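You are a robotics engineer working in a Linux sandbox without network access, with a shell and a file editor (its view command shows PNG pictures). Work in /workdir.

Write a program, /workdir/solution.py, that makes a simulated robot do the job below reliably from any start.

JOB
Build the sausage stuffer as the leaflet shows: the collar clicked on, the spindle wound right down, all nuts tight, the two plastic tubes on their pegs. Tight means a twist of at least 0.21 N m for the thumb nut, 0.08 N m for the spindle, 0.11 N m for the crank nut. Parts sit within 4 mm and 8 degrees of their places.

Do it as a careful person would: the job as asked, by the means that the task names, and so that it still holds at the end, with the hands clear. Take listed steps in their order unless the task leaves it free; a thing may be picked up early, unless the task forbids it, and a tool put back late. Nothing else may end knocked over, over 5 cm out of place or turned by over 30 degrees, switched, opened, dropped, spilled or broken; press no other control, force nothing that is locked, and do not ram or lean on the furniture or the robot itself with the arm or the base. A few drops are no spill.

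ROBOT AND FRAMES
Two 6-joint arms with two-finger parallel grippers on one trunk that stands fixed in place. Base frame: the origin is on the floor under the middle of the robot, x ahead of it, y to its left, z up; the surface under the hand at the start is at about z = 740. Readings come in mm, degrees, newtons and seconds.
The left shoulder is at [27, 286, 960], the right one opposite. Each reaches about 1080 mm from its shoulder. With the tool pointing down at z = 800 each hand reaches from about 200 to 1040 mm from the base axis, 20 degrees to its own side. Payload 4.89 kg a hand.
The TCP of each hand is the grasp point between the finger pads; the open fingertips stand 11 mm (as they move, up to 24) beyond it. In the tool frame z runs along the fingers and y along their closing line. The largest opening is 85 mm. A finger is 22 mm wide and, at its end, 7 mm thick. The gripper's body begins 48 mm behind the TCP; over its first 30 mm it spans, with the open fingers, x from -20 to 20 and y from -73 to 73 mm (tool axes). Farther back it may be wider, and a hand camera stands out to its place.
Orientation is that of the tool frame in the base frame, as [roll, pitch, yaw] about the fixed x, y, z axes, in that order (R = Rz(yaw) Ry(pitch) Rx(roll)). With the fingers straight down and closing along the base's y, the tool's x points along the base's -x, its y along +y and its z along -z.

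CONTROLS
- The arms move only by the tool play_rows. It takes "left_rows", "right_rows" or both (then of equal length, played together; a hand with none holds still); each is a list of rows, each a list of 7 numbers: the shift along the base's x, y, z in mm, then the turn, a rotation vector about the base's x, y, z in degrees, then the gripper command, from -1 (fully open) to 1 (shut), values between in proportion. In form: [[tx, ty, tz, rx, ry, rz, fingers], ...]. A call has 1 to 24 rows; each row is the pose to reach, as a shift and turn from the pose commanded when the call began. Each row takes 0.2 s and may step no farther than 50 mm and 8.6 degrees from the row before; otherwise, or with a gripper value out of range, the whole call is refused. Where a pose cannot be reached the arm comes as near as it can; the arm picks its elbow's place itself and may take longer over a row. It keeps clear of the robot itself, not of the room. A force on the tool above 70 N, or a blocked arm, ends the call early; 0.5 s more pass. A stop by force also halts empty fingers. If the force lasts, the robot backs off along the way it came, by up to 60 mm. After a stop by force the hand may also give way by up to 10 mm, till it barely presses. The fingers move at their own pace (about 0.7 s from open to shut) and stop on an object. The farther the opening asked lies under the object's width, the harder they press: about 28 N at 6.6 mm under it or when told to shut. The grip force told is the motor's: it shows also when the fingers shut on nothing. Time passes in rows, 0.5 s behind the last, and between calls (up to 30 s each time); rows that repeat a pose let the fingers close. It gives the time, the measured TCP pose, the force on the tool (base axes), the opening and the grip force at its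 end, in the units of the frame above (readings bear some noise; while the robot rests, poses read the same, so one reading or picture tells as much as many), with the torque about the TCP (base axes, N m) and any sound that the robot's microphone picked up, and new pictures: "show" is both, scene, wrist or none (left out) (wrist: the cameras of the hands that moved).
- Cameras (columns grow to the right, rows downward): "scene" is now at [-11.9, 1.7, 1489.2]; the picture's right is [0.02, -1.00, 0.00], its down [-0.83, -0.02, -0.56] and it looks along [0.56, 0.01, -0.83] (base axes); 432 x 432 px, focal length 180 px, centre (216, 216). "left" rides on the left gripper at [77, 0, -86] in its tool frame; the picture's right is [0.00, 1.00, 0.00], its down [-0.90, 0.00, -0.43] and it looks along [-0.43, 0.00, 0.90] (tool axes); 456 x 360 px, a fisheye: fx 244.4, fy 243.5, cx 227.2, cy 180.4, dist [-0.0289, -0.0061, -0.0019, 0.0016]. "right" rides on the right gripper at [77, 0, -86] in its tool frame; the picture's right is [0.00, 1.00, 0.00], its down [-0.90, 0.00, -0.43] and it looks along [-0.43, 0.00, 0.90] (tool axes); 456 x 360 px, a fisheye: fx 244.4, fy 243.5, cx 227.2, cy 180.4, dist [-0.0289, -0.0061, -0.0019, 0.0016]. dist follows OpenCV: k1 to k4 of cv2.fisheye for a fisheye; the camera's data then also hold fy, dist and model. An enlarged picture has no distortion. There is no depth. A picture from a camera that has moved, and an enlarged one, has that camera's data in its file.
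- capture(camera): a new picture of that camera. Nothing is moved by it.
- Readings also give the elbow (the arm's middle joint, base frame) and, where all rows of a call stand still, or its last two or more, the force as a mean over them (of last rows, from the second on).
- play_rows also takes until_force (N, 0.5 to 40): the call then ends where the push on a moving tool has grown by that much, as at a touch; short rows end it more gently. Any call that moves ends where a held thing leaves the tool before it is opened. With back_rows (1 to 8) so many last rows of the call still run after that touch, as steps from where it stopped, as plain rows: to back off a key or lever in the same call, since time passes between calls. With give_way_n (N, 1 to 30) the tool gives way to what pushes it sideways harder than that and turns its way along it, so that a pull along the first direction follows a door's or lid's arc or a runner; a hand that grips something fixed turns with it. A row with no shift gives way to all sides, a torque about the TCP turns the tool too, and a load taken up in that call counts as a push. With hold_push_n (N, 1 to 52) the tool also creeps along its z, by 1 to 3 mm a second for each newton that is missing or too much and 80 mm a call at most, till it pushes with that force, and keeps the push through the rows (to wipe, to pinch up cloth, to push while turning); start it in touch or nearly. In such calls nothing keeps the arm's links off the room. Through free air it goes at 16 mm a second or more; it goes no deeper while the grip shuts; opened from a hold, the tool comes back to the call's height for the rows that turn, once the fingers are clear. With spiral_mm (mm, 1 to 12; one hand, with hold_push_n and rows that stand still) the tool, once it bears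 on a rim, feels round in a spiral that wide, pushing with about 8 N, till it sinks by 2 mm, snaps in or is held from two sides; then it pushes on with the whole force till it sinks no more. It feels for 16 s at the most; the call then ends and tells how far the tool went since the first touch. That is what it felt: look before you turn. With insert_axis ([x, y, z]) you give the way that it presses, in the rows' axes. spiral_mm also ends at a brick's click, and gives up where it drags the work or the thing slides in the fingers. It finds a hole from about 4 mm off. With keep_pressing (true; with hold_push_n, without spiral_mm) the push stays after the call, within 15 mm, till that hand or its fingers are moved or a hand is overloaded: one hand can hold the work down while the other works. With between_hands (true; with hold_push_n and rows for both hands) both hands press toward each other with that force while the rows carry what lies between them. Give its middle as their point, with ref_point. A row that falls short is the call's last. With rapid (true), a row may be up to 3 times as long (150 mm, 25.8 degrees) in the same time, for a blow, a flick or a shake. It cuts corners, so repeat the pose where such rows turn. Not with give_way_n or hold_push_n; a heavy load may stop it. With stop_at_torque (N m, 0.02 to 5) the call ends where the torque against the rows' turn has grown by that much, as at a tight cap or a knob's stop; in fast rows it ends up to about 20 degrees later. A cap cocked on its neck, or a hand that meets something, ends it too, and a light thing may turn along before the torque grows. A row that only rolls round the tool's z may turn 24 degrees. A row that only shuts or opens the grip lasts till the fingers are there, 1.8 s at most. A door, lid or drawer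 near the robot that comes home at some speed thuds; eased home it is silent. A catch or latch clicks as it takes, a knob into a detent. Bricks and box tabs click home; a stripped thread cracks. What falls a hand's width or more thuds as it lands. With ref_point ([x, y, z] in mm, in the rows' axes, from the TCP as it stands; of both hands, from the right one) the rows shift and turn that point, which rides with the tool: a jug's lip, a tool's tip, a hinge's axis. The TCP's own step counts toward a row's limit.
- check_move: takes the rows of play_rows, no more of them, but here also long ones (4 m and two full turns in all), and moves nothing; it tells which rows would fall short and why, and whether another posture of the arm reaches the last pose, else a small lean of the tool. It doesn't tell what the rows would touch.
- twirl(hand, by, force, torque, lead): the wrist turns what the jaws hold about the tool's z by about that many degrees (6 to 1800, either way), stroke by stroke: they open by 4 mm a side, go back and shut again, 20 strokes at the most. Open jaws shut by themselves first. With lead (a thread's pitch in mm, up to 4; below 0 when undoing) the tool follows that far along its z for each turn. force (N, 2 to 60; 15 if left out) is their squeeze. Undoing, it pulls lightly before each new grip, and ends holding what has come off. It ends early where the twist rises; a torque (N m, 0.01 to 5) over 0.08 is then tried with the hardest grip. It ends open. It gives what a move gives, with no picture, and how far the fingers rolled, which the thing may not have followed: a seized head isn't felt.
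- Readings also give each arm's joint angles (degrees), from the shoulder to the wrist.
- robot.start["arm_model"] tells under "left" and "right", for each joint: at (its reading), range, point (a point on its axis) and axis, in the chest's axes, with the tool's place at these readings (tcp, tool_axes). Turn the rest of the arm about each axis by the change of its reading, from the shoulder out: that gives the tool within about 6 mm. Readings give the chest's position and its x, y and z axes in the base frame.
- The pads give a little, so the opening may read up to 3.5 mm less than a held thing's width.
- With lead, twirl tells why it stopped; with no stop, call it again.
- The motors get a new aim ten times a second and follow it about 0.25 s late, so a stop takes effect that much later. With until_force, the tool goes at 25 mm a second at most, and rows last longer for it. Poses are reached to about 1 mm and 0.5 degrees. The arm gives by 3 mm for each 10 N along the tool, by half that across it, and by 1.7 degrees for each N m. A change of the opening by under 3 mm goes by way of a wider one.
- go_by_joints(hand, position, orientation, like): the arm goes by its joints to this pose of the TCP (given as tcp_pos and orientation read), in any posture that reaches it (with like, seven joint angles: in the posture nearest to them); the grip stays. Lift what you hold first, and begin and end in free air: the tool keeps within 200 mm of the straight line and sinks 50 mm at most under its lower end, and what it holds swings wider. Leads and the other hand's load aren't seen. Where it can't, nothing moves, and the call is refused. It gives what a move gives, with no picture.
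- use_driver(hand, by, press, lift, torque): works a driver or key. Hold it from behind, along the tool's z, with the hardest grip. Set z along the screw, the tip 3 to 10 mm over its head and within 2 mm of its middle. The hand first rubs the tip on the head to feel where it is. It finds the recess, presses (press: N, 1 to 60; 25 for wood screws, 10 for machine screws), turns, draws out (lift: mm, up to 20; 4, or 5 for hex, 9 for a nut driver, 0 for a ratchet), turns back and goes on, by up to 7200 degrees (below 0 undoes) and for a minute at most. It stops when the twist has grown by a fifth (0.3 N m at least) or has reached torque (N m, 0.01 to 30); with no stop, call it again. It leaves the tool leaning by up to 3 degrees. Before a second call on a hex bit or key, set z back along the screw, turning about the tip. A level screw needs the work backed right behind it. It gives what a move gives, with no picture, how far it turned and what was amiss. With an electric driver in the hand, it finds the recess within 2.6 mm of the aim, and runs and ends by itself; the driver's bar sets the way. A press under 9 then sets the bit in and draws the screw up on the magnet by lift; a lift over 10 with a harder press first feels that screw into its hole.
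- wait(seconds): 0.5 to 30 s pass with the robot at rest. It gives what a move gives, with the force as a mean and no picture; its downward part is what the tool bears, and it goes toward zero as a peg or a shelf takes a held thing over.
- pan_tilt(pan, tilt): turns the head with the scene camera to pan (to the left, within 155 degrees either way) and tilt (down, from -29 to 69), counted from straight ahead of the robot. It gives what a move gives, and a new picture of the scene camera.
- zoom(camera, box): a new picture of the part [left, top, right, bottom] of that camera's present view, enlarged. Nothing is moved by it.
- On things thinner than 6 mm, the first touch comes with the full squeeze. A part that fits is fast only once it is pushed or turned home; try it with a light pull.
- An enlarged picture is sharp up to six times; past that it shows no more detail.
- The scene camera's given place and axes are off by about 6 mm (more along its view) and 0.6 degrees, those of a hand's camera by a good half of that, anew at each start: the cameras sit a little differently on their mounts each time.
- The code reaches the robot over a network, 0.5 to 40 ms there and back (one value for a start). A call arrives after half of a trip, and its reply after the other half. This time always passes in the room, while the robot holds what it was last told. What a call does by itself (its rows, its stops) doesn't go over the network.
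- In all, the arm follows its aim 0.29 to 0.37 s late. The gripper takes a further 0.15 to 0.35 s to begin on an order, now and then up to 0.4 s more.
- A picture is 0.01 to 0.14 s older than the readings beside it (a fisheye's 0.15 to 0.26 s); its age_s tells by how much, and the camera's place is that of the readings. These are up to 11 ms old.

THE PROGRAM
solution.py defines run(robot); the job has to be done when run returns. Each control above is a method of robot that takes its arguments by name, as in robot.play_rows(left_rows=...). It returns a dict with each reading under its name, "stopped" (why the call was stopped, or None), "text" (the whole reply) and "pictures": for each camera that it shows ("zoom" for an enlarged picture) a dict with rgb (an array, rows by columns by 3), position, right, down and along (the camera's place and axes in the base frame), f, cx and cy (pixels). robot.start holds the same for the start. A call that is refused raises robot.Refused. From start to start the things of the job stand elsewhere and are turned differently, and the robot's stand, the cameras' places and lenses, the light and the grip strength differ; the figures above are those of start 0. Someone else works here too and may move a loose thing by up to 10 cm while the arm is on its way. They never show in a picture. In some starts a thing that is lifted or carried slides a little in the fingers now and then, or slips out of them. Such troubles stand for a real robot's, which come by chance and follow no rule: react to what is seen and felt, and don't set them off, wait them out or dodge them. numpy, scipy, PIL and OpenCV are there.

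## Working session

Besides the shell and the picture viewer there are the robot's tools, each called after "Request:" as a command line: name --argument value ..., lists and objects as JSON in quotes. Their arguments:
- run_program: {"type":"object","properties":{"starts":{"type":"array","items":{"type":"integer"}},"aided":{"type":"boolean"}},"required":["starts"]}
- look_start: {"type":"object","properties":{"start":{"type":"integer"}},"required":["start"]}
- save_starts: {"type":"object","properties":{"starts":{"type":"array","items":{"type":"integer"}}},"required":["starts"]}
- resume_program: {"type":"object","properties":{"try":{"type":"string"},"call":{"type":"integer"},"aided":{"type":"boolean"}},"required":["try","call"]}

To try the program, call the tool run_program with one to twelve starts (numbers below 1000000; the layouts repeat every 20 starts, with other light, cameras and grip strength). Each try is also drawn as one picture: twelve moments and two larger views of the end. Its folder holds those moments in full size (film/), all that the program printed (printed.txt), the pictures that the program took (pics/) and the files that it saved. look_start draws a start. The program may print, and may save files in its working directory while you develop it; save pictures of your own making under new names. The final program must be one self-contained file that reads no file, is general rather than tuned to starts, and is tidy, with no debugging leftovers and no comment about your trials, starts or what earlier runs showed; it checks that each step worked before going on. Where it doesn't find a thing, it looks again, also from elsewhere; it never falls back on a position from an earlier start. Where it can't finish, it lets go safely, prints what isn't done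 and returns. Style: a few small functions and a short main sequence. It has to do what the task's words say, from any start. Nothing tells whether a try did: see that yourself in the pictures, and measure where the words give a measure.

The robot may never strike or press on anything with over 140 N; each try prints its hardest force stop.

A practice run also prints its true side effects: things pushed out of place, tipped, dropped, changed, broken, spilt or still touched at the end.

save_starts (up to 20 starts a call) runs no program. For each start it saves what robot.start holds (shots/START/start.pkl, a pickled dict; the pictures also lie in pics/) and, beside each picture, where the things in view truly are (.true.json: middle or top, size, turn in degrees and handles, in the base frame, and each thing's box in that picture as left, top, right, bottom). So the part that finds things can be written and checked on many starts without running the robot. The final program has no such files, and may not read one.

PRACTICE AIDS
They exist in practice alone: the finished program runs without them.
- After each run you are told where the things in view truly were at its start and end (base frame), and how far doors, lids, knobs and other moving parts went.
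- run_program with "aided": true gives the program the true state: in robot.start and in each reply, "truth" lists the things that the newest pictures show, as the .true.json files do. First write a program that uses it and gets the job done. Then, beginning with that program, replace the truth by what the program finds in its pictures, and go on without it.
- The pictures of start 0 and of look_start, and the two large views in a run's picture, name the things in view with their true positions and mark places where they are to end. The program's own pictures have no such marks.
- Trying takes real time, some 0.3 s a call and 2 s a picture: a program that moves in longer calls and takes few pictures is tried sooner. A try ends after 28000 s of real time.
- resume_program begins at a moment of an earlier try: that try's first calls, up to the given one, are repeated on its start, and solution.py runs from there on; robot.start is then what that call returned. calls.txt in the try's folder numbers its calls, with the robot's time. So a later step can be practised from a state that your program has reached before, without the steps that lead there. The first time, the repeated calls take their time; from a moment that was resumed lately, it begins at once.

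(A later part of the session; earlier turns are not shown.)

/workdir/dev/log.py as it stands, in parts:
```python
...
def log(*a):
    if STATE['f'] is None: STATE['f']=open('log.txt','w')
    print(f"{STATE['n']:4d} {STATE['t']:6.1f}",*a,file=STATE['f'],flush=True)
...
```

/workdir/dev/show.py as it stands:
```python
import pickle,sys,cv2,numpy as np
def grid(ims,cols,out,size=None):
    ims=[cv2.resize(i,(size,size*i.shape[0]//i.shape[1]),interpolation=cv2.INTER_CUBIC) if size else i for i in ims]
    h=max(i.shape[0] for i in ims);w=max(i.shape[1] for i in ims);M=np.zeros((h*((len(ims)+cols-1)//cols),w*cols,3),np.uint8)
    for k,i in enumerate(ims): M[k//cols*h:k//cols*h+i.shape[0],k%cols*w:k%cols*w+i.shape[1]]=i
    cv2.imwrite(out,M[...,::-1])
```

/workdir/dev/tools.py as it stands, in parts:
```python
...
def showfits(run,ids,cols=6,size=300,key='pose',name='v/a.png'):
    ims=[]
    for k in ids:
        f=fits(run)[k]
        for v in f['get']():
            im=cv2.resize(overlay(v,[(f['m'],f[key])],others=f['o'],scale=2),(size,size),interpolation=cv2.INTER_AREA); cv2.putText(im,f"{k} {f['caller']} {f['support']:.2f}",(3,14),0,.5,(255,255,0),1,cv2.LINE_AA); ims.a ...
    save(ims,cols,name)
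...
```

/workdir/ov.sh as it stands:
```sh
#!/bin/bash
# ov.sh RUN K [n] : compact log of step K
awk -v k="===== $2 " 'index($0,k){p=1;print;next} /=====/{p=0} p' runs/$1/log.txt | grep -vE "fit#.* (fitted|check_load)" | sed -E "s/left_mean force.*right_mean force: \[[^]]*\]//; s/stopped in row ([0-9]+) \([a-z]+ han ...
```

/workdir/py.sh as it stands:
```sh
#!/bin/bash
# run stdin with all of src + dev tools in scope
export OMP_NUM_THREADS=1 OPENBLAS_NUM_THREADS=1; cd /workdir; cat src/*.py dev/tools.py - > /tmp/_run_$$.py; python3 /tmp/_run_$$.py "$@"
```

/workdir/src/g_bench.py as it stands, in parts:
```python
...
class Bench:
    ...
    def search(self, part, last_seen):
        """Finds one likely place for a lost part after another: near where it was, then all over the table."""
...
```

```bash
cd /workdir; cat src/b_parts.py; W=170 ./ov.sh 026_start200 10 1,16;  W=170 ./ov.sh 026_start209 11 1,16
```

```text
# ---------------------------------------------------------------- the things of the job

DECK = 16.0
ROD_Y = 74.0
SIDES = (1, -1)
SPOUTWARD = turn("y", -90)


def tube(colour, radius):
    return Model(Solid(colour, [(11.3, 0), (17.8, 0), (17.8, 2.8), (13.8, 2.8), (13.8, 22.8), (radius, 32.8),
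                                (radius, 84.7), (radius - 1.5, 84.7), (radius - 1.5, 32.8), (11.3, 22)]))


def guide(side):
    return [(x, side * y) for x, y in ((-63.9, 22.2), (-63.9, 33.7), (-51.4, 33.7), (-51.4, 22.2), (-54.8, 22.2),
                                       (-54.8, 30.6), (-60.5, 30.6), (-60.5, 22.2))]


def board(rails, *holders):
    return Model(Solid("wood", oblong(320, 278.5, rounding=8), span=(0, 8), spacing=4), *holders,
                 *(block("wood", length, 7, x, y + apart * side, 8, 16, spacing=3)
                   for length, x, y, apart in rails for side in SIDES))


BASE = Model(
    Solid("red", oblong(183, 195.1, rounding=14), span=(0.5, DECK), spacing=4),
    Solid("red", circle(51.05, first=-166.4, last=166.4) + circle(46, first=164.9, last=-164.9), span=(DECK, 32.2)),
    *(Solid("red", guide(side), span=(DECK, 36)) for side in SIDES),
    *(rod("red", (10.5, DECK), (10.5, 31.3), at=shift(-68, 73 * side)) for side in SIDES),
    *(rod("steel", (3.9, DECK), (3.9, 169.8), (3, 171.2), at=shift(0, ROD_Y * side)) for side in SIDES))
BARREL = Model(Solid("steel", [(0, 0), (45, 0), (45, 84.7), (43, 84.7), (43, 2.5), (0, 2.5)], spacing=3),
               sleeve("steel", 8.9, 10.2, 44, 71.2, at=shift(z=17.7) @ SPOUTWARD))
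STEEL_TUBE, WHITE_TUBE, BLACK_TUBE = tube("steel", 10), tube("white", 7.4), tube("black", 5.05)
FORK = Model(Solid("black", [(-29.4, 0), (-14.9, 0), (-14.9, 34.2), (14.9, 34.2), (14.9, 0), (29.4, 0), (29.4, 57.6),
                             (-29.4, 57.6)], span=(-1.85, 1.85), at=turn("xyz", 90, 0, 90)))
PISTON = Model(rod("white", (40.9, 0), (40.9, 7.4), (33, 7.4), (33, 15), (7.85, 15), (7.85, 90.5), (6.9, 91.6)))
SEAL = Model(sleeve("blue", 33.7, 41.2, 0, 7.8))
PLATE = Model(Solid("steel", [(9, 0), (38.6, 0), (38.6, 2.7), (13.85, 2.7), (13.85, 17.8), (9, 17.8)]))
COLLAR = Model(sleeve("black", 8.55, 13.3, 0, 13.6, spacing=1.5))
SPACER = Model(sleeve("steel", 4.75, 7.9, 0, 124.7))
BRIDGE = Model(Solid("red", oblong(29.8, 175.8), circle(9), *(circle(4.6, 0, ROD_Y * side) for side in SIDES),
                     span=(0, 11.7)),
               sleeve("brass", 7.9, 13.4, 1, 18.8))
WASHER = Model(sleeve("steel", 5.1, 10.5, 0, 2.9, spacing=1.2))
THUMB_NUT = Model(Solid("brass", [(4.75, 0), (7.6, 0), (7.6, 4.7), (14.7, 4.7), (14.7, 14.6), (4.75, 14.6)], spacing=1.5))
SPINDLE = Model(rod("steel", (6.1, 0), (6.8, 3), (6.8, 62.1), (15, 62.1), (15, 74.3), (14.05, 75)),
                rod("steel", (2.8, 86.6), (2.8, 95.9), (2, 96.9), spacing=1.2))
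SQUARE = Model(Solid("steel", oblong(9.6, 9.6), span=(75, 86.6), spacing=1))
CRANK = Model(Solid("red", circle(6.3, -7.5, 7, 86, 180) + circle(6.3, -7.5, -7, 180, 274) + circle(7, 62.5, -2.3, -86, 0)
                    + circle(7, 62.5, 2.3, 0, 86), oblong(11.6, 11.6), span=(0, 11.5), spacing=1.5),
              rod("black", (6.3, 11.5), (8.4, 23.2), (9.2, 41.6), (8.4, 43.7), (7, 45.2), at=shift(60.2)))
CRANK_NUT = Model(rod("black", (13, 0), (12.9, 13.6), (11.3, 15.8), spacing=1.5))
LEFT_BOARD = board([(92, -93.2, 73.8, 29.7), (73, 9.4, 73.8, 25.2)], block("wood", 7, 16, -118, -106, 8, 15),
                   *(block("wood", 9, 4, -49, -106 + 13.5 * side, 8, 12) for side in SIDES),
                   *(block("wood", 6, 12, 21 + 5.5 * side, y, 8, 20) for y in (-64, -108) for side in SIDES))
RIGHT_BOARD = board([(30, -19.8, 76.7, 27.5), (41, 50.8, 34.2, 44.9), (34, -23.5, -65.1, 25)],
                    *(rod("wood", (9.5, 8), (9.5, 24), at=shift(125.1, y)) for y in (-35.4, -105.2)),
                    *(rod("wood", (3.5, 8), (3.5, 24), at=shift(125.3, 76.7 + 27.5 * side)) for side in SIDES),
                    sleeve("wood", 7.6, 13, 8, 32.8, at=shift(45.5, -105.5)))
LEAFLET = Model(Solid("white", oblong(424, 304, 0, 152), span=(-2, 0), at=turn("xyz", 60, 0, -90), spacing=6))
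 388 670.9 ===== 10 washer
 388 670.9 > locate washer
 390 675.5 12r [17.2 -158.5 -198.8 -0. -0.1 -13.5] r -> [403.9 -197.2 889.5] F [-0.4 0. -1. ] w 39.5 0.1 
 393 680.0 18r [7.2 -12. -1. -0.1 0. 90.2] r -> [412.1 -209. 887.7] F [-0.3 0.4 1.2] w 39.5 0.0 
 394 680.0 fit#285 measure WASHER sup 0.76 moved [0.9 -0.2 -1.4 0.4 0.5 0.2] at [415. -199.8 755. ] tilt 0.6
 394 680.0 > take washer
 394 680.0 > approach washer
 396 687.2 24r [3.3 8.6 -72. -5.3 28.3 -130.5] r -> [414.7 -201.1 816.1] F [-0.6 0.4 -0.6] w 34.6 0.1 
 397 688.0 1r [0. 0. 0. 0. 0. 0.] r -> [414.7 -201.1 816. ] F [-0.4 -0.1 0.1] w 34.6 0.0 
 397 688.0 grip cost 3.5 lean 1 open 35 back 35 room 12 right
 398 688.0 fit#286 take WASHER sup 0.88 moved [-0. -0. 0. 0. -0. -0.] at [415. -199.8 755. ] tilt 0.6
 398 688.0 fit#287 take WASHER sup 0.74 moved [-0.1 -0.1 0.2 -0.3 -0.4 -0. ] at [415. -199.9 755.1] tilt 0.2
 399 691.6 13r [0.3 1.1 -38.7 -0.4 -0.6 -0.3] r uf -> [415.4 -199.3 777.1] F [0.4 0.4 0.2] w 34.6 0.0 
 400 693.0 2r [0. 0. 0. 0. 0. 0.] r -> [415.3 -199.4 777.1] F [0.4 -0.6 0.5] w 29.4 42.1 
 400 693.0 TROUBLE take the fingers missed it
 400 693.0 > recover
 483 863.1 ===== 11 washer
 483 863.1 > locate washer
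 485 868.0 15r [-54.1 -310.8 -137.3 -0. -0.2 -23.4] r -> [511.8 -264.9 888.5] F [0.9 0.2 0.3] w 40.1 0.0 
 488 872.4 18r [-6.2 13.2 -1.1 0.4 0.1 -90.1] r -> [505.6 -251.3 887.3] F [-0.3 -0.2 0.4] w 40.1 0.0 
 489 872.4 fit#238 measure WASHER sup 0.74 moved [0.2 0. -1.2 -0.3 0.4 -0. ] at [515.3 -255. 754.1] tilt 0.6
 489 872.4 > take washer
 489 872.4 > approach washer
 491 877.6 16r [10.2 -3.3 -72.4 -4.4 23.7 69.3] r -> [515.8 -255. 814.7] F [0.7 0.5 -0.7] w 35.8 0.0 
 491 877.6 grip cost 3.5 lean 1 open 35 back 35 room 12 right
 492 877.6 fit#239 take WASHER sup 0.89 moved [-0.3 -0. -0. 0. -0. 0. ] at [514.9 -255.1 754.1] tilt 0.6
 492 877.6 fit#240 take WASHER sup 0.67 moved [-0.1 -0. -0.1 0.2 -2.7 -0.6] at [515.1 -255.1 754. ] tilt 2.3
 493 881.1 13r [-1.5 -0. -38.6 0.2 -2.6 -1. ] r uf -> [515.4 -254.2 775.9] F [0.9 0.4 -0.8] w 35.8 0.0 
 494 882.5 2r [0. 0. 0. 0. 0. 0.] r -> [515.3 -254.2 776. ] F [-0.3 0.3 0.9] w 26.6 38.7 
 494 882.5 TROUBLE take the fingers missed it
 494 882.5 > recover
 495 884.0 2r [0. 0. 0. 0. 0. 0.] l -> [398.5 521.3 1088.2] F [-0.7 -0.7 -0.6] w 46.9 0.0 
```

```bash
cd /workdir; cat dev/tools.py | head -80; ./py.sh <<'EOF'
showfits('026_start218',[275,277,291,298],4,380)
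EOF
```

```text
import pickle,sys,time,glob
sys.path.insert(0,'/workdir/dev')
from show import grid
np.set_printoptions(precision=2,suppress=True,linewidth=170)
def overlay(view,shapes,scale=2,others=(),col=(0,255,0),crop=None):
    im=cv2.resize(view.rgb,None,fx=scale,fy=scale,interpolation=cv2.INTER_CUBIC)
    allp=[]
    for m,p in shapes:
        pts,_=visible_contour(m,p,view,[s for s in [*shapes,*others] if s[1] is not p],most=3000)
        px=(view.project(apply(p,pts))+.5)*scale-.5; allp.append(px)
        for u,v in px: cv2.circle(im,(int(round(u*8)),int(round(v*8))),6,col,-1,cv2.LINE_AA,3)
    if crop and len(np.vstack(allp)):
        a=np.vstack(allp); c=(a.min(0)+a.max(0))/2; h=int((a.max(0)-a.min(0)).max()/2*crop)+4
        im=cv2.getRectSubPix(im,(2*h,2*h),(float(c[0]),float(c[1])))
    return im
def ortho(view,T,w,h,res=4,step=10):
    """picture of the plane z=0 of frame T; x to the right, y up; grid ticks"""
    xs=np.arange(w[0],w[1],1/res); ys=np.arange(h[1],h[0],-1/res); X,Y=np.meshgrid(xs,ys)
    px=view.project(apply(T,np.stack([X,Y,0*X],-1))).astype(np.float32)
    im=cv2.remap(view.rgb,px,None,cv2.INTER_CUBIC).copy()
    for x in range(int(np.ceil(w[0]/step))*step,int(w[1]),step):
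        u=int((x-w[0])*res); cv2.putText(im,str(x),(u-8,10),0,.33,(255,255,255),1,cv2.LINE_AA)
        for y in range(int(np.ceil(h[0]/step))*step,int(h[1]),step):
            v=int((h[1]-y)*res); cv2.drawMarker(im,(u,v),(0,255,255),cv2.MARKER_CROSS,3)
            cv2.putText(im,str(y),(0,v+3),0,.33,(255,255,255),1,cv2.LINE_AA)
    return im
def PP(T): return f"{T[:3,3]} rpy {Rotation.from_matrix(T[:3,:3]).as_euler('xyz',degrees=True)}"
from scipy.spatial import cKDTree
def shapefit(build,prm,groups,reaches=(3,2,1.2,.7,.5,.4),fixed=(),cams=None,focal=False,verbose=True):
    """groups: list of dict(pose,views,slack,others). cams: {name: correction} refined if given (view.hand, view.given)"""
    prm=dict(prm); keys=[k for k in prm if k not in fixed]; p0=dict(prm)
    for g in groups: g['start']=g['pose']
    names=list(cams) if cams else []; fs={n:0. for n in names}
    n=len(keys)+6*len(groups)+7*len(names)
    for reach in reaches:
      for it in range(2):
        m=build(**prm); ms=[build(**{**prm,k:prm[k]+.1}) for k in keys]
        H=np.zeros((n,n)); b=np.zeros(n); W=[]
        for i,k in enumerate(keys): H[i,i]+=1/2**2; b[i]+=(p0[k]-prm[k])/2**2
        for gi,g in enumerate(groups):
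            o=len(keys)+6*gi; S=np.diag(1/np.array(g.get('slack',FREE),float)**2); H[o:o+6,o:o+6]+=S; b[o:o+6]+=S@step_to(g['pose'],g['start'])
            T=g['pose']
            for v in g['views']:
                pts,tan=visible_contour(m,T,v,g.get('others',()),most=3000)
                if len(pts)<8: continue
                pts=apply(T,pts); tan=tan@T[:3,:3].T
                ac,gap,w=v.find_edges(pts,tan,reach); J=np.zeros((len(pts),n)); W.append(w)
                for i,mm in enumerate(ms):
                    q,qt=mm.contour(T,v.eye)
                    _,j=cKDTree(np.hstack([q,5*qt])).query(np.hstack([pts,5*tan])); d=q[j]-pts
                    mt=unit(qt[j]+tan); d=d-mt*(d*mt).sum(1,keepdims=True)
                    J[:,i]=np.clip((d*ac).sum(1)/.1,-2,2)*(norm(d,axis=1)<.4)
                J[:,o:o+6]=lever(pts,ac,T[:3,3])
                if cams:
                    c=len(keys)+6*len(groups)+7*names.index(v.hand)
                    J[:,c:c+6]=-lever(apply(inv(v.given),pts),ac@v.given[:3,:3],cams[v.hand][:3,3])
                    if focal: J[:,c+6]=.01*(apply(inv(v.pose),pts)[:,:2]*(ac@v.pose[:3,:3])[:,:2]).sum(1)
                H+=J.T*w@J/reach**2; b+=J.T@(w*gap)/reach**2
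        st=np.linalg.solve(H+1e-2*np.eye(n),b)
        for i,k in enumerate(keys): prm[k]+=st[i]
        for gi,g in enumerate(groups): g['pose']=nudged(g['pose'],st[len(keys)+6*gi:][:6])
        for ci,nm in enumerate(names):
            s=st[len(keys)+6*len(groups)+7*ci:][:7]; cams[nm]=nudged(cams[nm],s[:6]); fs[nm]+=s[6]
            for g in groups:
                for v in g['views']:
                    if v.hand==nm: v.pose=v.given@cams[nm]; v.f*=1+.01*s[6]
    if verbose:
        sd=np.sqrt(np.diag(np.linalg.inv(H+1e-2*np.eye(n))))
        print(' '.join(f'{k}={prm[k]:.2f}'+('?' if sd[i]>.15 else '') for i,k in enumerate(keys)),'support %.2f'%np.concatenate(W).mean())
        for g in groups: print('  ',PP(g['pose']))
        for nm in names: print('  ',nm,step_to(np.eye(4),cams[nm]),'f%%: %.2f'%fs[nm])
    return prm,build(**prm)
def mkview(p,cams=None):
    v=View(p,cams[p['hand']] if cams else np.zeros(7)); v.given=camera_pose(p); v.hand=p['hand']; v.tag=p.get('tag'); return v
def dataset(i):
    f=(glob.glob(f'/workdir/runs/01[45]_start{100+i}/data.pkl')+glob.glob(f'/workdir/runs/013_start{i}/data.pkl'))[0]
    return pickle.load(open(f,'rb'))
def hview(p,error): return View(p,error,[(gripper(round(float(p['opening']))),p['tcp'])])
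import functools
@functools.cache
```

View /workdir/v/a.png

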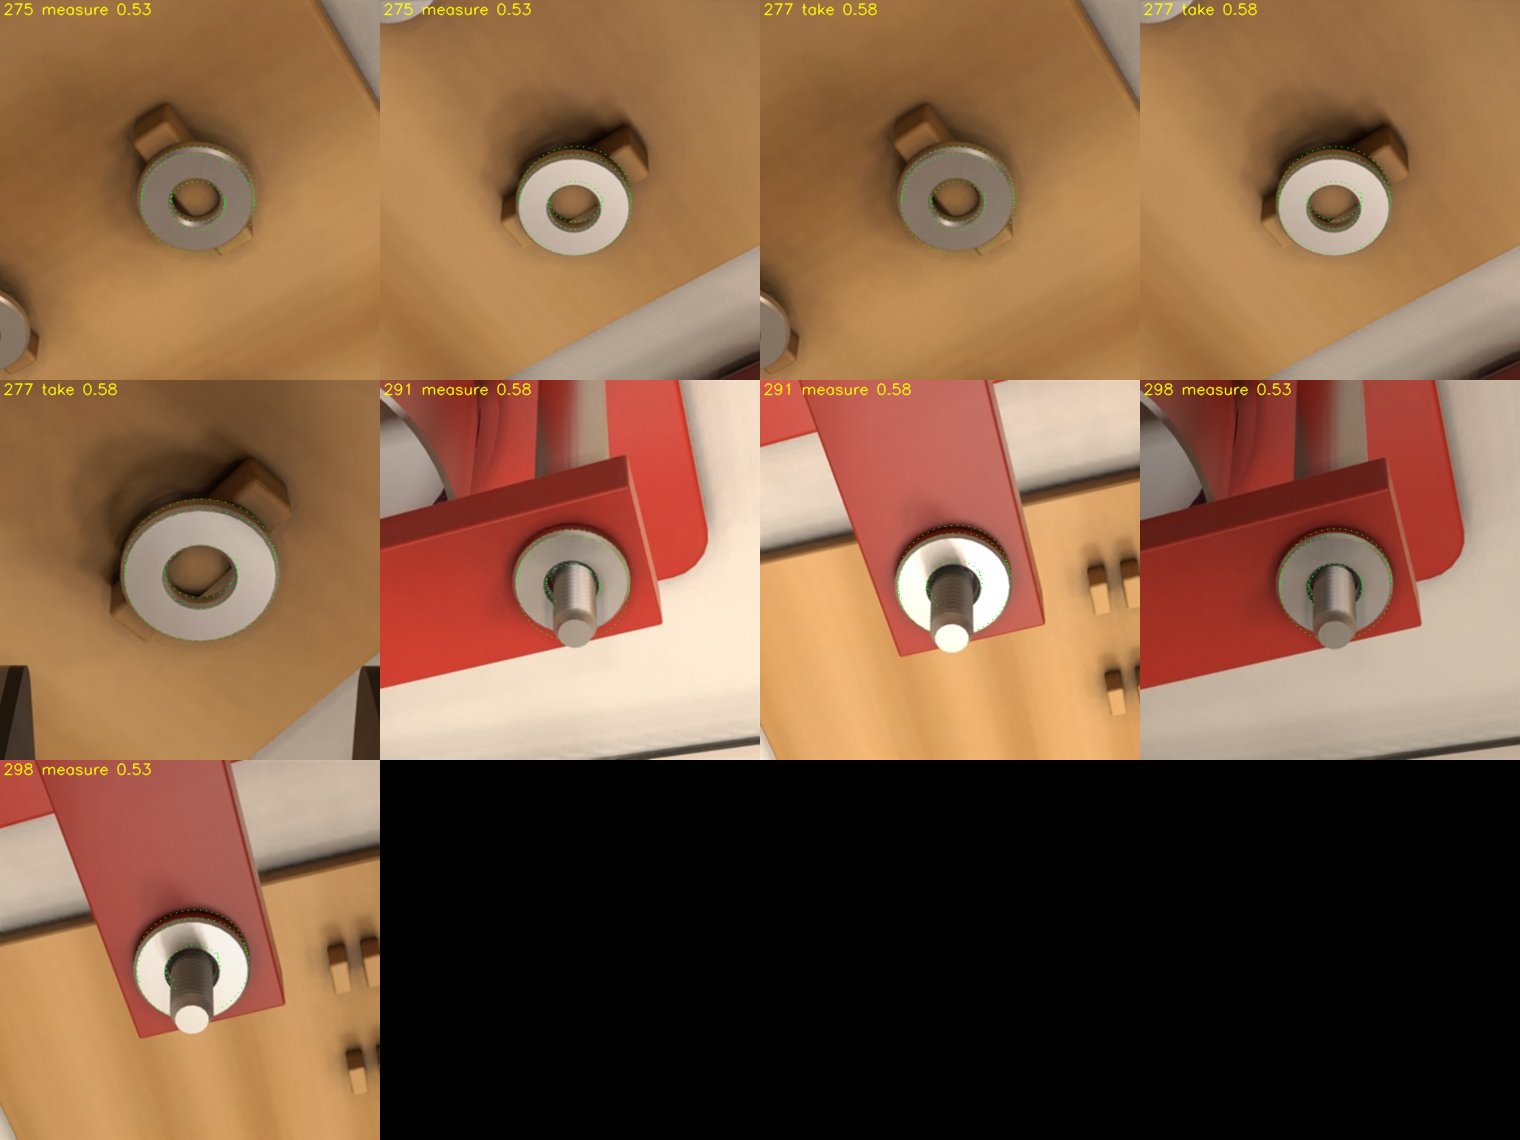

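```bash
cd /workdir; python3 - <<'EOF'
import re,glob,collections,numpy as np
np.set_printoptions(precision=1,suppress=True,linewidth=200)
D=collections.defaultdict(list)
for f in sorted(glob.glob('runs/02[3-6]_*/log.txt')):
    for l in open(f):
        m=re.search(r'done (.*?) \[(.*?)\] tilt (\S+)',l)
        if m:
            e=np.array(m[2].split(),float); D[m[1]].append((np.hypot(*e[:2]),e[2],float(m[3])))
for k,v in D.items():
    v=np.array(v); print(f'{k:12s} n={len(v)} aside',np.sort(v[:,0])[[len(v)//2,-3,-2,-1]],'h',np.sort(v[:,1])[[0,1,len(v)//2,-2,-1]],'tilt',np.sort(v[:,2])[[len(v)//2,-3,-2,-1]])
EOF
cat runs/026_start208/printed.txt | head -30; W=170 G="fit|place|fed|grip" ./ov.sh 026_start208 1 1,30;  W=170 G="fit|place|fed|grip" ./ov.sh 026_start208 0 1,30
```

```text
barrel       n=27 aside [0.8 1.2 1.4 1.7] h [-0.3 -0.2  0.8  1.9  2.5] tilt [0.2 0.2 0.3 0.3]
steel tube   n=27 aside [2.1 3.4 3.4 3.5] h [-0.7 -0.7  1.1  1.6  2. ] tilt [2.9 3.4 3.7 4. ]
fork         n=26 aside [0.8 1.5 1.5 3. ] h [-0.6 -0.5  0.6  1.8  1.9] tilt [0.4 2.3 3.3 3.8]
piston       n=26 aside [0.8 1.7 2.  2.8] h [-0.3 -0.3  0.9  2.5  2.6] tilt [0.1 0.3 0.3 0.3]
seal         n=25 aside [0.9 1.5 2.2 2.4] h [-1.1 -0.5  1.   2.8  3.3] tilt [1.  2.7 4.5 5.7]
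seal plate   n=25 aside [0.9 2.1 2.2 2.4] h [-0.1  0.2  1.   2.2  3.4] tilt [0.6 1.2 1.2 1.8]
collar       n=19 aside [0.9 1.3 1.3 1.9] h [-1.9 -1.4  0.7  2.7  2.7] tilt [2.5 3.4 3.4 4.1]
spacer       n=35 aside [0.5 1.  1.  1.1] h [-1.  -0.8  0.   0.4  0.5] tilt [0.1 0.1 0.1 0.2]
bridge       n=17 aside [0.6 0.7 0.8 0.8] h [-0.6 -0.4  0.1  0.3  0.4] tilt [0.2 0.5 0.6 0.7]
washer       n=33 aside [0.6 1.2 1.2 1.4] h [-0.2 -0.2  0.3  1.5  1.6] tilt [0.9 3.7 4.5 5.2]
thumb nut    n=32 aside [0.4 0.7 0.8 1.1] h [-0.4 -0.3  0.2  0.8  0.8] tilt [2.1 2.4 2.5 2.5]
spindle      n=16 aside [0.7 1.3 1.3 2.6] h [-0.6 -0.5  0.1  0.6  0.7] tilt [0.2 0.6 1.  1.6]
crank        n=16 aside [0.6 0.8 1.1 1.6] h [1.5 2.1 2.7 3.1 3.5] tilt [ 9.3  9.7  9.7 10. ]
crank nut    n=16 aside [0.4 0.8 1.  1.4] h [0.4 0.4 1.  1.4 1.5] tilt [1.4 2.1 2.2 2.4]
white tube   n=16 aside [0.6 1.  1.  1.2] h [-0.4 -0.4  0.5  1.2  1.7] tilt [0.1 0.2 0.2 0.2]
black tube   n=14 aside [0.6 0.8 0.8 0.9] h [-0.   0.1  0.4  0.7  1. ] tilt [0.1 0.2 0.2 0.3]
t 1866 cpu 186 rss 262
 98 191.4 fit#41 measure STEEL_TUBE sup 0.55 moved [-0.1 -0.2 -1.4 0.4 0.3 0.3] at [433. 205.2 764.9] tilt 89.1
 100 196.2 grip cost 2.0 lean 1 open 34 back 35 room 12 left
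 101 196.2 fit#42 take STEEL_TUBE sup 0.81 moved [0.1 0. 0. -0. -0. -0.1] at [433.1 205.2 764.9] tilt 89.1
 101 196.2 fit#43 take STEEL_TUBE sup 0.57 moved [0. 0.1 0.2 0.2 -0.1 -0. ] at [433. 205.2 765.1] tilt 89.2
 109 207.8 place [478.3 19. 773.3] final lean 1 misfit 1.3 0.2
 112 225.6 fed to -2.4
 121 239.9 fit#52 measure STEEL_TUBE sup 0.25 moved [1.5 -0.1 -2.9 -0.4 -1.2 -1.5] at [479.8 18.9 770.4] tilt 91.2
 121 239.9 fit#53 measure STEEL_TUBE sup 0.17 moved [3.4 -0.5 -4. -0.1 1.5 -0. ] at [477.7 18.5 769.3] tilt 88.5
 121 239.9 fit#54 measure STEEL_TUBE sup 0.15 moved [1.3 -1.2 3. 0. 0.5 -0.6] at [471.6 17.7 776.3] tilt 89.5
 121 239.9 fit#55 measure STEEL_TUBE sup 0.25 moved [1.5 -0.1 -2.9 -0.4 -1.2 -1.5] at [479.8 18.9 770.4] tilt 91.2
 121 239.9 fit#56 measure STEEL_TUBE sup 0.50 moved [-0.1 -1.7 -2.9 -0.7 2.1 -1.3] at [479. 22. 774.8] tilt 92.6
 66 136.0 fit#23 measure BARREL sup 0.62 moved [0.2 -1.4 0.1 -1.3 0.9 8.3] at [347.9 21.5 740.2] tilt 0.1
 66 136.0 fit#24 measure BARREL sup 0.59 moved [-0.1 -0. -0. -0. 0. 0.5] at [347.9 21.5 740.2] tilt 0.1
 68 143.0 grip cost 2.0 lean 0 open 18 back 35 room 12 left
 69 143.0 fit#25 take BARREL sup 0.65 moved [0.3 0. 0. -0.1 0. -0. ] at [348.1 21.5 740.3] tilt 0.2
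 69 143.0 fit#26 take BARREL sup 0.54 moved [0.1 0.2 0.2 0. -0. 0. ] at [348. 21.6 740.4] tilt 0.1
 75 152.3 fit#27 check_host BASE sup 0.48 moved [0.8 0.6 -0. 0. 0. -0.3] at [530. 20.5 738.9] tilt 0.0
 79 157.0 place [529.2 19.9 754.9] final lean 1 misfit 0.3 0.4
 83 165.9 fed to 3.3
 92 179.8 fit#36 measure BARREL sup 0.63 moved [-1.4 -0. 1.2 -0.2 0. 1. ] at [527.8 19.9 756.1] tilt 0.2
 92 179.8 fit#37 measure BARREL sup 0.63 moved [-1.4 -0. -2.8 -0.2 0. 1. ] at [527.8 19.9 756.1] tilt 0.2
 92 179.8 fit#38 measure BARREL sup 0.63 moved [-1.4 -0. -6.8 -0.2 0. 1. ] at [527.8 19.9 756.1] tilt 0.2
 92 179.8 fit#39 measure BARREL sup 0.63 moved [-1.4 -0. 1.2 -0.2 0. 1. ] at [527.8 19.9 756.1] tilt 0.2
 92 179.8 fit#40 measure BARREL sup 0.63 moved [-0. 0. 0. 0. 0. 0.1] at [527.8 19.9 756.1] tilt 0.2
```

```bash
cd /workdir; ./py.sh <<'EOF'
showfits('026_start208',[40,52,56],4,480)
EOF
grep -h "done steel" runs/02[3-6]_*/log.txt | cut -c13-80 | paste - - ; for r in 210 213; do W=170 G="measure|place" ./ov.sh 026_start$r 1 1,30; done
```

```text
done steel tube [ 2.3 -2.6 -0.4] tilt 2.6 113s cpu 6	done steel tube [1.5 0.3 1.4] tilt 2.9 46s cpu 3
done steel tube [ 1.4 -1.4  1.3] tilt 2.9 64s cpu 3	done steel tube [ 1.9 -0.1  2. ] tilt 3.4 47s cpu 2
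done steel tube [ 2.  -0.8  0.3] tilt 2.9 46s cpu 3	done steel tube [ 1.4  0.1 -0.5] tilt 3.1 49s cpu 3
done steel tube [0.6 2.  1.4] tilt 3.0 48s cpu 3	done steel tube [1.2 2.4 1.3] tilt 2.8 111s cpu 9
done steel tube [ 0.9 -0.1  1.2] tilt 2.6 46s cpu 3	done steel tube [1.5 0.9 1.2] tilt 2.7 46s cpu 4
done steel tube [2.  2.4 0.1] tilt 3.3 275s cpu 15	done steel tube [1.4 2.  0.7] tilt 3.0 147s cpu 13
done steel tube [2.2 0.7 0.7] tilt 2.8 93s cpu 6	done steel tube [1.1 0.3 1.6] tilt 2.7 52s cpu 4
done steel tube [ 2.9 -1.8 -0.7] tilt 3.3 410s cpu 34	done steel tube [ 3.  -0.4  1.4] tilt 3.3 50s cpu 3
done steel tube [0.9 3.1 1.1] tilt 3.7 66s cpu 3	done steel tube [ 1.6 -0.   0. ] tilt 2.4 47s cpu 4
done steel tube [2.4 1.5 1.4] tilt 3.0 53s cpu 3	done steel tube [ 0.5 -0.1  0.2] tilt 2.5 96s cpu 6
done steel tube [ 1.5  3.  -0.7] tilt 2.9 60s cpu 4	done steel tube [ 1.6 -0.   0.3] tilt 2.9 89s cpu 9
done steel tube [1.5 2.7 1.3] tilt 4.0 69s cpu 4	done steel tube [1.9 2.8 1. ] tilt 2.6 56s cpu 4
done steel tube [ 1.  -0.6  1.2] tilt 3.4 51s cpu 4	done steel tube [ 2.  -0.5  0.8] tilt 3.0 58s cpu 3
done steel tube [ 1.7 -0.1  1.4] tilt 3.0 54s cpu 3	
 97 193.4 fit#41 measure STEEL_TUBE sup 0.63 moved [-0.1 -0.3 -1.3 1. 0.1 0.2] at [486.1 90. 764.8] tilt 89.1
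 110 212.2 place [504.9 -94.8 773.4] final lean 1 misfit 0.5 0.2
 122 250.4 fit#52 measure STEEL_TUBE sup 0.50 moved [-1.2 2.7 1.5 -0.1 -3.9 -0.5] at [503.7 -92.1 775. ] tilt 93.9
 122 250.4 fit#53 measure STEEL_TUBE sup 0.34 moved [2.6 2.4 1.1 2. -3.4 0.2] at [503.5 -92.3 774.5] tilt 93.3
 122 250.4 fit#54 measure STEEL_TUBE sup 0.26 moved [4.4 0.2 -2.4 0.1 -4.9 1. ] at [501.4 -94.2 771. ] tilt 94.9
 122 250.4 fit#55 measure STEEL_TUBE sup 0.50 moved [-1.2 2.7 1.5 -0.1 -3.9 -0.5] at [503.7 -92.1 775. ] tilt 93.9
 100 188.6 fit#42 measure STEEL_TUBE sup 0.50 moved [-0. -0.3 -1.6 1.2 0.2 0.5] at [412. 133.4 764.7] tilt 89.2
 100 188.6 fit#43 measure STEEL_TUBE sup 0.50 moved [-0.1 0.5 0.5 1.1 -1.5 0.7] at [412. 133.4 764.7] tilt 89.2
 114 207.2 place [450.7 -34.7 773.2] final lean 2 misfit 0.4 0.1
 126 233.3 fit#54 measure STEEL_TUBE sup 0.39 moved [-0.9 3. 1.9 0.3 -3. 0.3] at [449.8 -31.7 775.1] tilt 93.0
 126 233.3 fit#55 measure STEEL_TUBE sup 0.41 moved [3.2 1.8 0.7 -1. -2.6 -0.3] at [449.9 -32.8 773.9] tilt 92.6
 126 233.3 fit#56 measure STEEL_TUBE sup 0.26 moved [4.4 -0.5 -2.5 -0.3 -1.7 -1.2] at [447.1 -35.2 770.7] tilt 91.7
 126 233.3 fit#57 measure STEEL_TUBE sup 0.39 moved [-0.9 3. 1.9 0.3 -3. 0.3] at [449.8 -31.7 775.1] tilt 93.0
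 126 233.3 fit#58 measure STEEL_TUBE sup 0.41 moved [0.1 -1.2 -2. -0. 2.4 -1.7] at [449.7 -31.8 775.1] tilt 92.6
```

View /workdir/v/a.png

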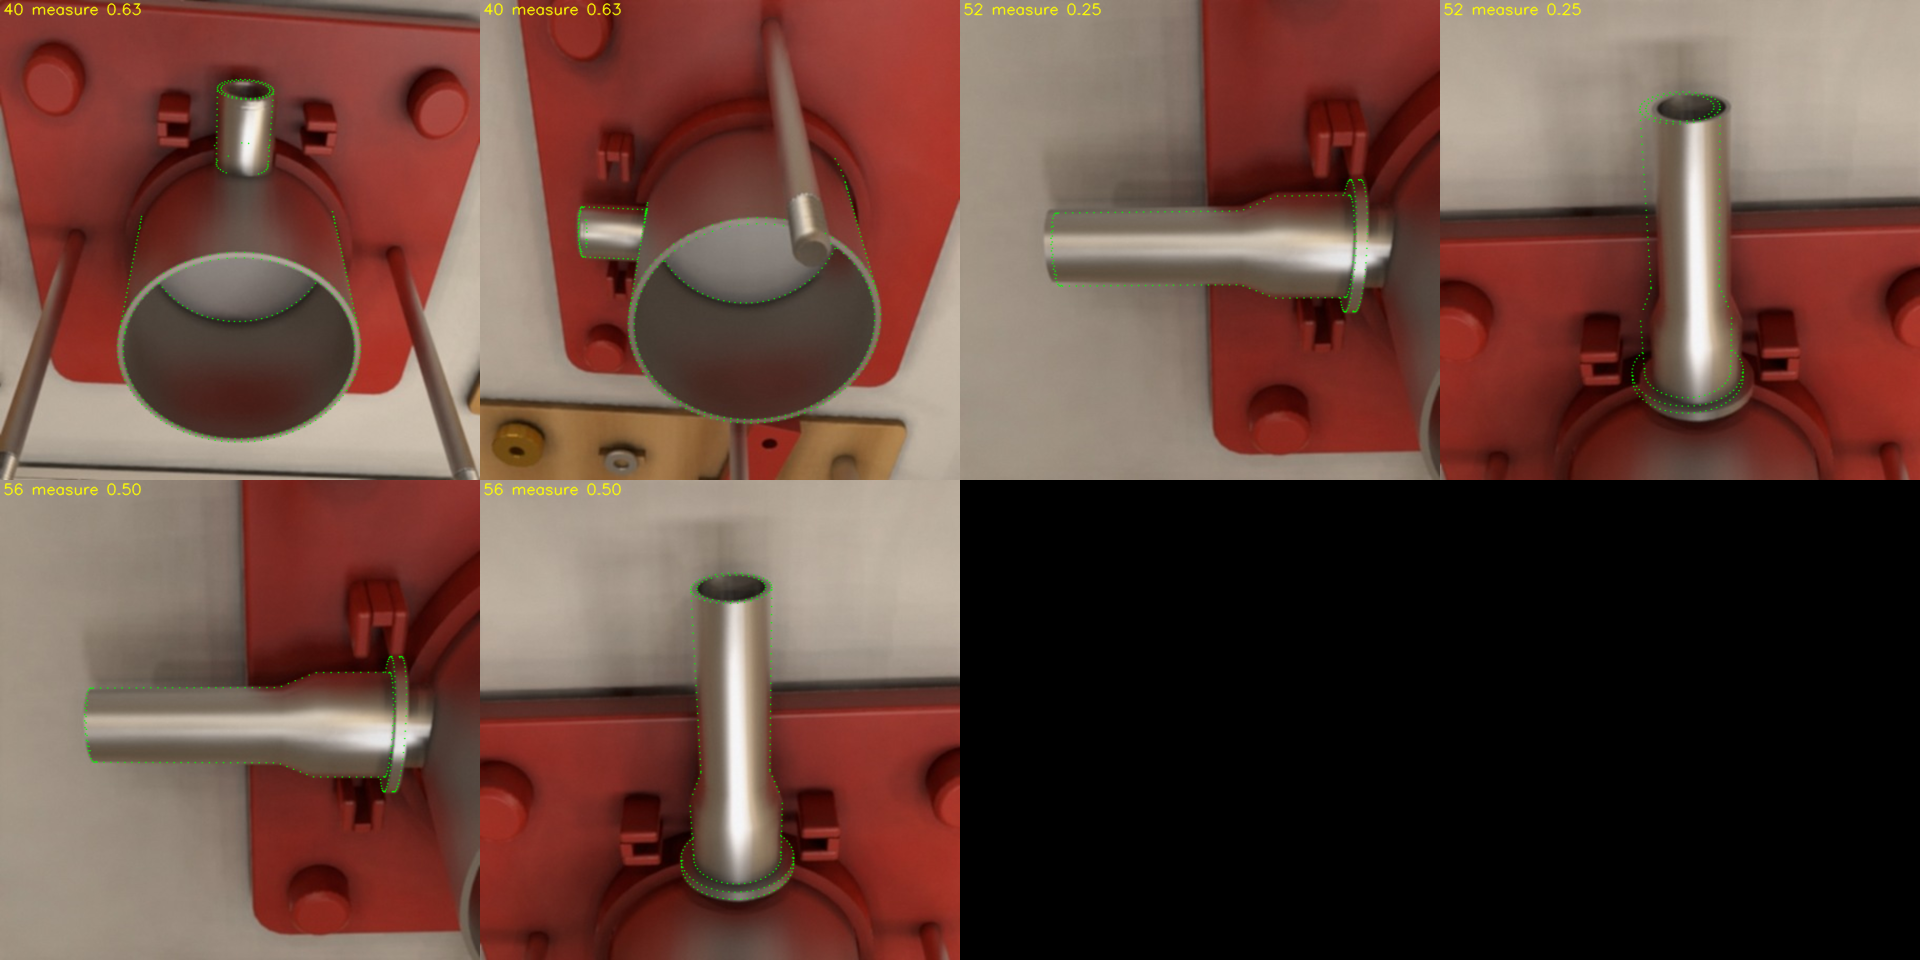

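```bash
cd /workdir; W=200 ./ov.sh 026_start202 16 1,22; echo; W=200 ./ov.sh 026_start213 4 1,16; echo; grep -h "twirl" runs/026_*/log.txt | grep -c "rose to the torque"; grep -h "twirl" runs/026_*/log.txt | grep -v "rose to the torque" | grep STOP | sed -E 's/.*STOP/STOP/' | cut -c1-150 | sed -E 's/[0-9.]+/N/g' | sort | uniq -c; grep -h "twirl" runs/026_*/log.txt | grep "rose to the torque" | sed -E 's/.*STOP/STOP/' | cut -c1-250 | head -8; grep -c snap runs/026_*/log.txt
```

```text
 640 1463.0 ===== 16 crank nut
 640 1463.0 > locate crank nut
 642 1469.1 17r [-176.5 -320.8 -221. -0.1 -0. -35. ] r -> [324.6 -407.2 890.8] F [0.1 0.8 -1.2] w 40.5 0.0 
 644 1469.1 check right hand would fall short: row 11, 12, 13, 14, 15, 16 (row 11: the arm would meet the robot's body; short by
 646 1473.8 18r [17.5 3.7 0.3 -1. 11.1 -89.8] r -> [341.8 -403. 891.5] F [0.4 -0.1 0.3] w 40.5 0.1 
 647 1473.8 fit#411 measure CRANK_NUT sup 0.65 moved [-0.5 0.2 -1.7 1.7 -0.2 0.1] at [333.1 -397.5 747.1] tilt 0.8
 647 1473.8 fit#412 measure CRANK_NUT sup 0.65 moved [-0. -0. 0. -0. 0. 0.1] at [333.1 -397.5 747.1] tilt 0.8
 647 1473.8 > take crank nut
 647 1473.8 > approach crank nut
 648 1473.8 check right hand would fall short: row 7 (row 7: the arm would meet the robot's body; short by 10.0 mm and 0.0 degre
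 649 1473.8 check right hand would fall short: row 9 (row 9: the arm would meet the robot's body; short by 9.0 mm and 0.0 degree
 650 1473.8 check right hand would fall short: row 6 (row 6: the arm would meet the robot's body; short by 7.0 mm and 0.0 degree
 651 1473.8 check right hand would fall short: row 11 (row 11: the arm would meet the robot's body; short by 7.0 mm and 0.0 degr
 652 1473.8 check right hand would fall short: row 7 (row 7: the arm would meet the robot's body; short by 10.0 mm and 0.0 degre
 653 1473.8 check right hand would fall short: row 13 (row 13: the arm would meet the robot's body; short by 6.0 mm and 0.0 degr
 654 1473.8 check right hand would fall short: row 9 (row 9: the arm would meet the robot's body; short by 7.0 mm and 0.0 degree
 655 1473.8 check right hand would fall short: row 15 (row 15: the arm would meet the robot's body; short by 7.0 mm and 0.0 degr
 656 1473.8 check right hand would fall short: row 11 (row 11: the arm would meet the robot's body; short by 6.0 mm and 0.0 degr
 657 1473.8 check right hand would fall short: row 17 (row 17: the arm would meet the robot's body; short by 9.0 mm and 0.0 degr
 658 1473.8 check right hand would fall short: row 13 (row 13: the arm would meet the robot's body; short by 4.0 mm and 0.0 degr
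 659 1473.8 check right hand would fall short: row 19 (row 19: the arm would meet the robot's body; short by 7.0 mm and 0.0 degr
 661 1480.2 15r [-9.5 5.8 -81.6 12.6 1.9 -72.8] r -> [333.1 -397.7 809.4] F [0.7 0.2 -0.8] w 40.5 0.1 

 188 332.1 ===== 4 seal
 188 332.1 > bed_down seal
 188 332.1 > locate seal
 190 339.0 23r [-190.7 370.8 -72.6 -11. -14. 134.6] l -> [309. 331.8 908.9] F [-0.1 0.9 -0.8] w 40.1 0.0 
 193 343.5 18r [10.3 36.9 1.4 -0. -0.1 -90. ] l -> [318. 368.2 911.2] F [0.4 -0.3 0.2] w 40.1 0.0 
 194 343.5 fit#93 measure SEAL sup 0.71 moved [-1. -0.2 1.1 1.8 1.2 -0.5] at [332.3 344.1 751.2] tilt 8.8
 194 343.5 > take seal
 194 343.5 > approach seal
 195 343.5 check left hand would fall short: row 17 (row 17: the arm would meet the robot's body; short by 22.0 mm and 0.0 degr
 197 349.7 19r [29.8 -51.1 -94.4 -4.5 18.8 101.1] l -> [349.2 317.1 816.8] F [0.1 0.2 -0.1] w 23.5 0.0 
 197 349.7 grip cost 2.0 lean 9 open 22 back 35 room 12 left
 198 349.7 fit#94 take SEAL sup 0.90 moved [-0.4 -0. -0.1 0. 0. 0. ] at [331.8 344.1 751.1] tilt 8.8
 198 349.7 fit#95 take SEAL sup 0.65 moved [-0.2 0. -0. 0. -0. -0.4] at [332.1 344.1 751.2] tilt 8.9
 199 352.2 9r [3.6 -0.3 -34.6 -0.1 0.1 -0. ] l uf -> [351.1 317.1 787.3] F [0.9 0.5 -0.1] w 23.5 0.1 left hand out of reach, approached as far as the arm can: row 8 (row 8: the arm would meet the robo
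 200 353.6 2r [0. 0. 0. 0. 0. 0.] l -> [351.1 317.2 787.4] F [-0.1 -0.4 -0.2] w 0.0 22.4 
 200 353.6 TROUBLE take the fingers missed it

36
STOP the twist at the wrist rose to the torque asked for left_mean force: [-0.16, -0.14, -0.1] right_mean force: [-0.07, -0.01, 0.03] fingers rolled: 81.0 strokes: 3
STOP the twist at the wrist rose to the torque asked for left_mean force: [-0.02, -0.09, -0.12] right_mean force: [0.26, -0.3, -0.04] fingers rolled: 81.0 strokes: 3
STOP the twist at the wrist rose to the torque asked for left_mean force: [-0.11, 0.07, -0.25] right_mean force: [0.07, -0.13, 0.06] fingers rolled: 29.0 strokes: 2
STOP the twist at the wrist rose to the torque asked for left_mean force: [-0.02, -0.02, 0.08] right_mean force: [-0.1, 0.0, 0.15] fingers rolled: 361.0 strokes: 5
STOP the twist at the wrist rose to the torque asked for left_mean force: [-0.02, 0.1, -0.04] right_mean force: [-0.14, -0.06, -0.19] fingers rolled: 80.0 strokes: 3
STOP the twist at the wrist rose to the torque asked for left_mean force: [-0.11, -0.22, -0.08] right_mean force: [0.04, 0.01, 0.01] fingers rolled: 79.0 strokes: 3
STOP the twist at the wrist rose to the torque asked for left_mean force: [-0.28, 0.02, -0.05] right_mean force: [-0.04, 0.13, 0.21] fingers rolled: 28.0 strokes: 2
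STOP the twist at the wrist rose to the torque asked for left_mean force: [0.08, -0.09, 0.02] right_mean force: [-0.09, -0.11, -0.05] fingers rolled: 320.0 strokes: 4
runs/026_start200/log.txt:1
runs/026_start202/log.txt:1
runs/026_start204/log.txt:1
runs/026_start208/log.txt:1
runs/026_start209/log.txt:1
runs/026_start210/log.txt:1
runs/026_start213/log.txt:1
runs/026_start216/log.txt:1
runs/026_start217/log.txt:1
runs/026_start218/log.txt:1
```

```bash
cd /workdir; W=170 G="^ *[0-9]+ [0-9.]+ (>|fit|grip|place|fed|TROUBLE|SEARCH|done)" ./ov.sh 026_start213 16 1,50;  W=170 G="^ *[0-9]+ [0-9.]+ (>|fit|grip|place|fed|TROUBLE|SEARCH|done)" ./ov.sh 026_start213 18 1,24
```

```text
 629 1475.4 > locate crank nut
 636 1485.8 fit#396 measure CRANK_NUT sup 0.63 moved [-0.8 0.3 -0.9 0.6 1.1 -2.1] at [322.3 -289.5 744.8] tilt 31.2
 636 1485.8 fit#397 measure CRANK_NUT sup 0.62 moved [-0. 0. -0. -0. 0. 0.2] at [322.3 -289.5 744.8] tilt 31.1
 636 1485.8 > take crank nut
 636 1485.8 > approach crank nut
 638 1490.9 grip cost 9.0 lean 1 open 40 back 35 room 12 right
 639 1490.9 fit#398 take CRANK_NUT sup 0.76 moved [-0.1 -0. -0. 0. -0.1 0. ] at [322.3 -289.5 744.8] tilt 31.2
 639 1490.9 fit#399 take CRANK_NUT sup 0.61 moved [0.1 -0. 0.1 -0.5 -0.8 1.3] at [322.4 -289.5 744.9] tilt 32.0
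 641 1495.6 > put
 641 1495.6 > hover
 645 1501.4 TROUBLE hover it has swung in the fingers
 645 1501.4 > recover
 646 1508.9 > put
 646 1508.9 > hover
 652 1519.5 place [468.1 -304. 759.8] ASIDE 21 lean 55 misfit 0.5 0.0
 652 1519.5 > feed
 654 1522.4 fed to 1.0
 656 1525.2 > locate crank nut
 662 1532.5 fit#500 measure CRANK_NUT sup 0.42 moved [0. 3.2 -1.9 6. 7.5 3.8] at [468.1 -300.9 757.9] tilt 80.4
 662 1532.5 fit#501 measure CRANK_NUT sup 0.61 moved [0. 0.2 -0.3 0.3 0.2 -0.1] at [467.6 -301. 758.7] tilt 85.8
 662 1532.5 fit#502 measure CRANK_NUT sup 0.61 moved [-0. -0. -0. 0. -0. -0.] at [467.6 -301. 758.7] tilt 85.8
 662 1532.5 > take crank nut
 662 1532.5 > approach crank nut
 664 1540.8 grip cost 8.0 lean 41 open 40 back 35 room 8 right
 665 1540.8 fit#503 take CRANK_NUT sup 0.78 moved [0.1 0. 0. 0. 0.1 -0. ] at [467.7 -301. 758.8] tilt 85.8
 665 1540.8 fit#504 take CRANK_NUT sup 0.61 moved [0. 0. 0.2 0. 0.1 -0.2] at [467.7 -301. 758.9] tilt 85.7
 667 1545.1 > put
 667 1545.1 > hover
 674 1556.5 place [462.5 -298.4 746.8] ASIDE 12 lean 47 misfit 0.2 0.1
 674 1556.5 > feed
 676 1559.4 fed to 2.2
 678 1562.3 > locate crank nut
 684 1570.8 fit#513 measure CRANK_NUT sup 0.65 moved [1.4 0.7 0.3 1.5 0.1 -0.2] at [464. -297.8 747.1] tilt 1.5
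 684 1570.8 fit#514 measure CRANK_NUT sup 0.65 moved [-0. 0. 0. 0.1 0. -0.2] at [464. -297.8 747.1] tilt 1.6
 684 1570.8 > take crank nut
 684 1570.8 > approach crank nut
 686 1575.2 grip cost 2.0 lean 2 open 40 back 35 room 12 right
 687 1575.2 fit#515 take CRANK_NUT sup 0.78 moved [-0.1 0. -0. -0. -0. -0. ] at [463.8 -297.7 747.1] tilt 1.6
 687 1575.2 fit#516 take CRANK_NUT sup 0.61 moved [-0.1 0.1 -0.1 -0.1 0.4 -0.7] at [463.9 -297.7 746.9] tilt 1.6
 689 1579.9 > put
 689 1579.9 > hover
 692 1587.3 > check_host
 693 1587.3 fit#517 check_host SPINDLE sup 0.55 moved [-0.6 0. 0. 0. 0. -0. ] at [498.9 -33.8 852.1] tilt 0.1
 698 1592.6 place [499.7 -33.8 938.9] final lean 2 misfit 0.4 0.2
 698 1592.6 > feed
 699 1594.6 fed to 9.7
 699 1594.6 > screw
 710 1771.1 > locate crank nut
 716 1778.4 fit#526 measure CRANK_NUT sup 0.63 moved [0.2 0.3 0.4 0.7 -1.5 -0.4] at [499.8 -33.5 939.3] tilt 1.7
 716 1778.4 fit#527 measure CRANK_NUT sup 0.60 moved [-0.3 0.2 -3.2 0.9 0.9 -1.2] at [499.3 -33.6 939.7] tilt 1.3
 746 1830.4 > locate black tube
 752 1841.7 fit#632 measure BLACK_TUBE sup 0.52 moved [-0.4 -0.9 -0.5 -0.1 -0.6 0.5] at [501.1 -469.5 755.6] tilt 98.4
 752 1841.7 > take black tube
 752 1841.7 > approach black tube
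 755 1860.0 grip cost 13.5 lean 9 open 24 back 35 room 12 right
 756 1860.0 fit#633 take BLACK_TUBE sup 0.72 moved [-0.4 -0. 0. -0. 0.1 -0.2] at [500.7 -469.5 755.6] tilt 98.4
 756 1860.0 fit#634 take BLACK_TUBE sup 0.47 moved [-0.4 0.1 0.5 0.2 -0.1 -0.2] at [500.7 -469.4 756.1] tilt 98.6
 758 1864.8 > put
 758 1864.8 > hover
 761 1870.7 TROUBLE hover it has slipped out of the fingers
 761 1870.7 > recover
 763 1873.5 > locate black tube
 772 1884.8 fit#635 find BLACK_TUBE sup 0.64 moved [0.1 -0.2 0.2 0.1 -0.6 4. ] at [514.8 -510.9 738.7] tilt 0.3
 772 1884.8 SEARCH black tube [585.4 -399.5 748.8] 130 -> [514.9 -511.1 781. ] tilt 0
 778 1893.2 fit#636 measure BLACK_TUBE sup 0.66 moved [-0. -0. 0.3 -0.3 -0.1 -0.1] at [514.8 -510.9 739. ] tilt 0.0
 778 1893.2 > take black tube
 778 1893.2 > approach black tube
 780 1897.2 grip cost 2.0 lean 0 open 24 back 35 room 12 right
 781 1897.2 fit#637 take BLACK_TUBE sup 0.82 moved [-0.3 -0. -0. 0. -0.1 0. ] at [514.5 -510.9 738.9] tilt 0.1
 781 1897.2 fit#638 take BLACK_TUBE sup 0.59 moved [-0.1 -0. -0.1 0. 0. -0. ] at [514.7 -511. 738.9] tilt 0.1
 783 1901.4 > put
 783 1901.4 > hover
 786 1908.3 > check_host
 787 1908.3 fit#639 check_host BASE sup 0.47 moved [-0.4 -0.2 0. -0. 0. -0. ] at [499.2 -34.1 738.8] tilt 0.0
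```

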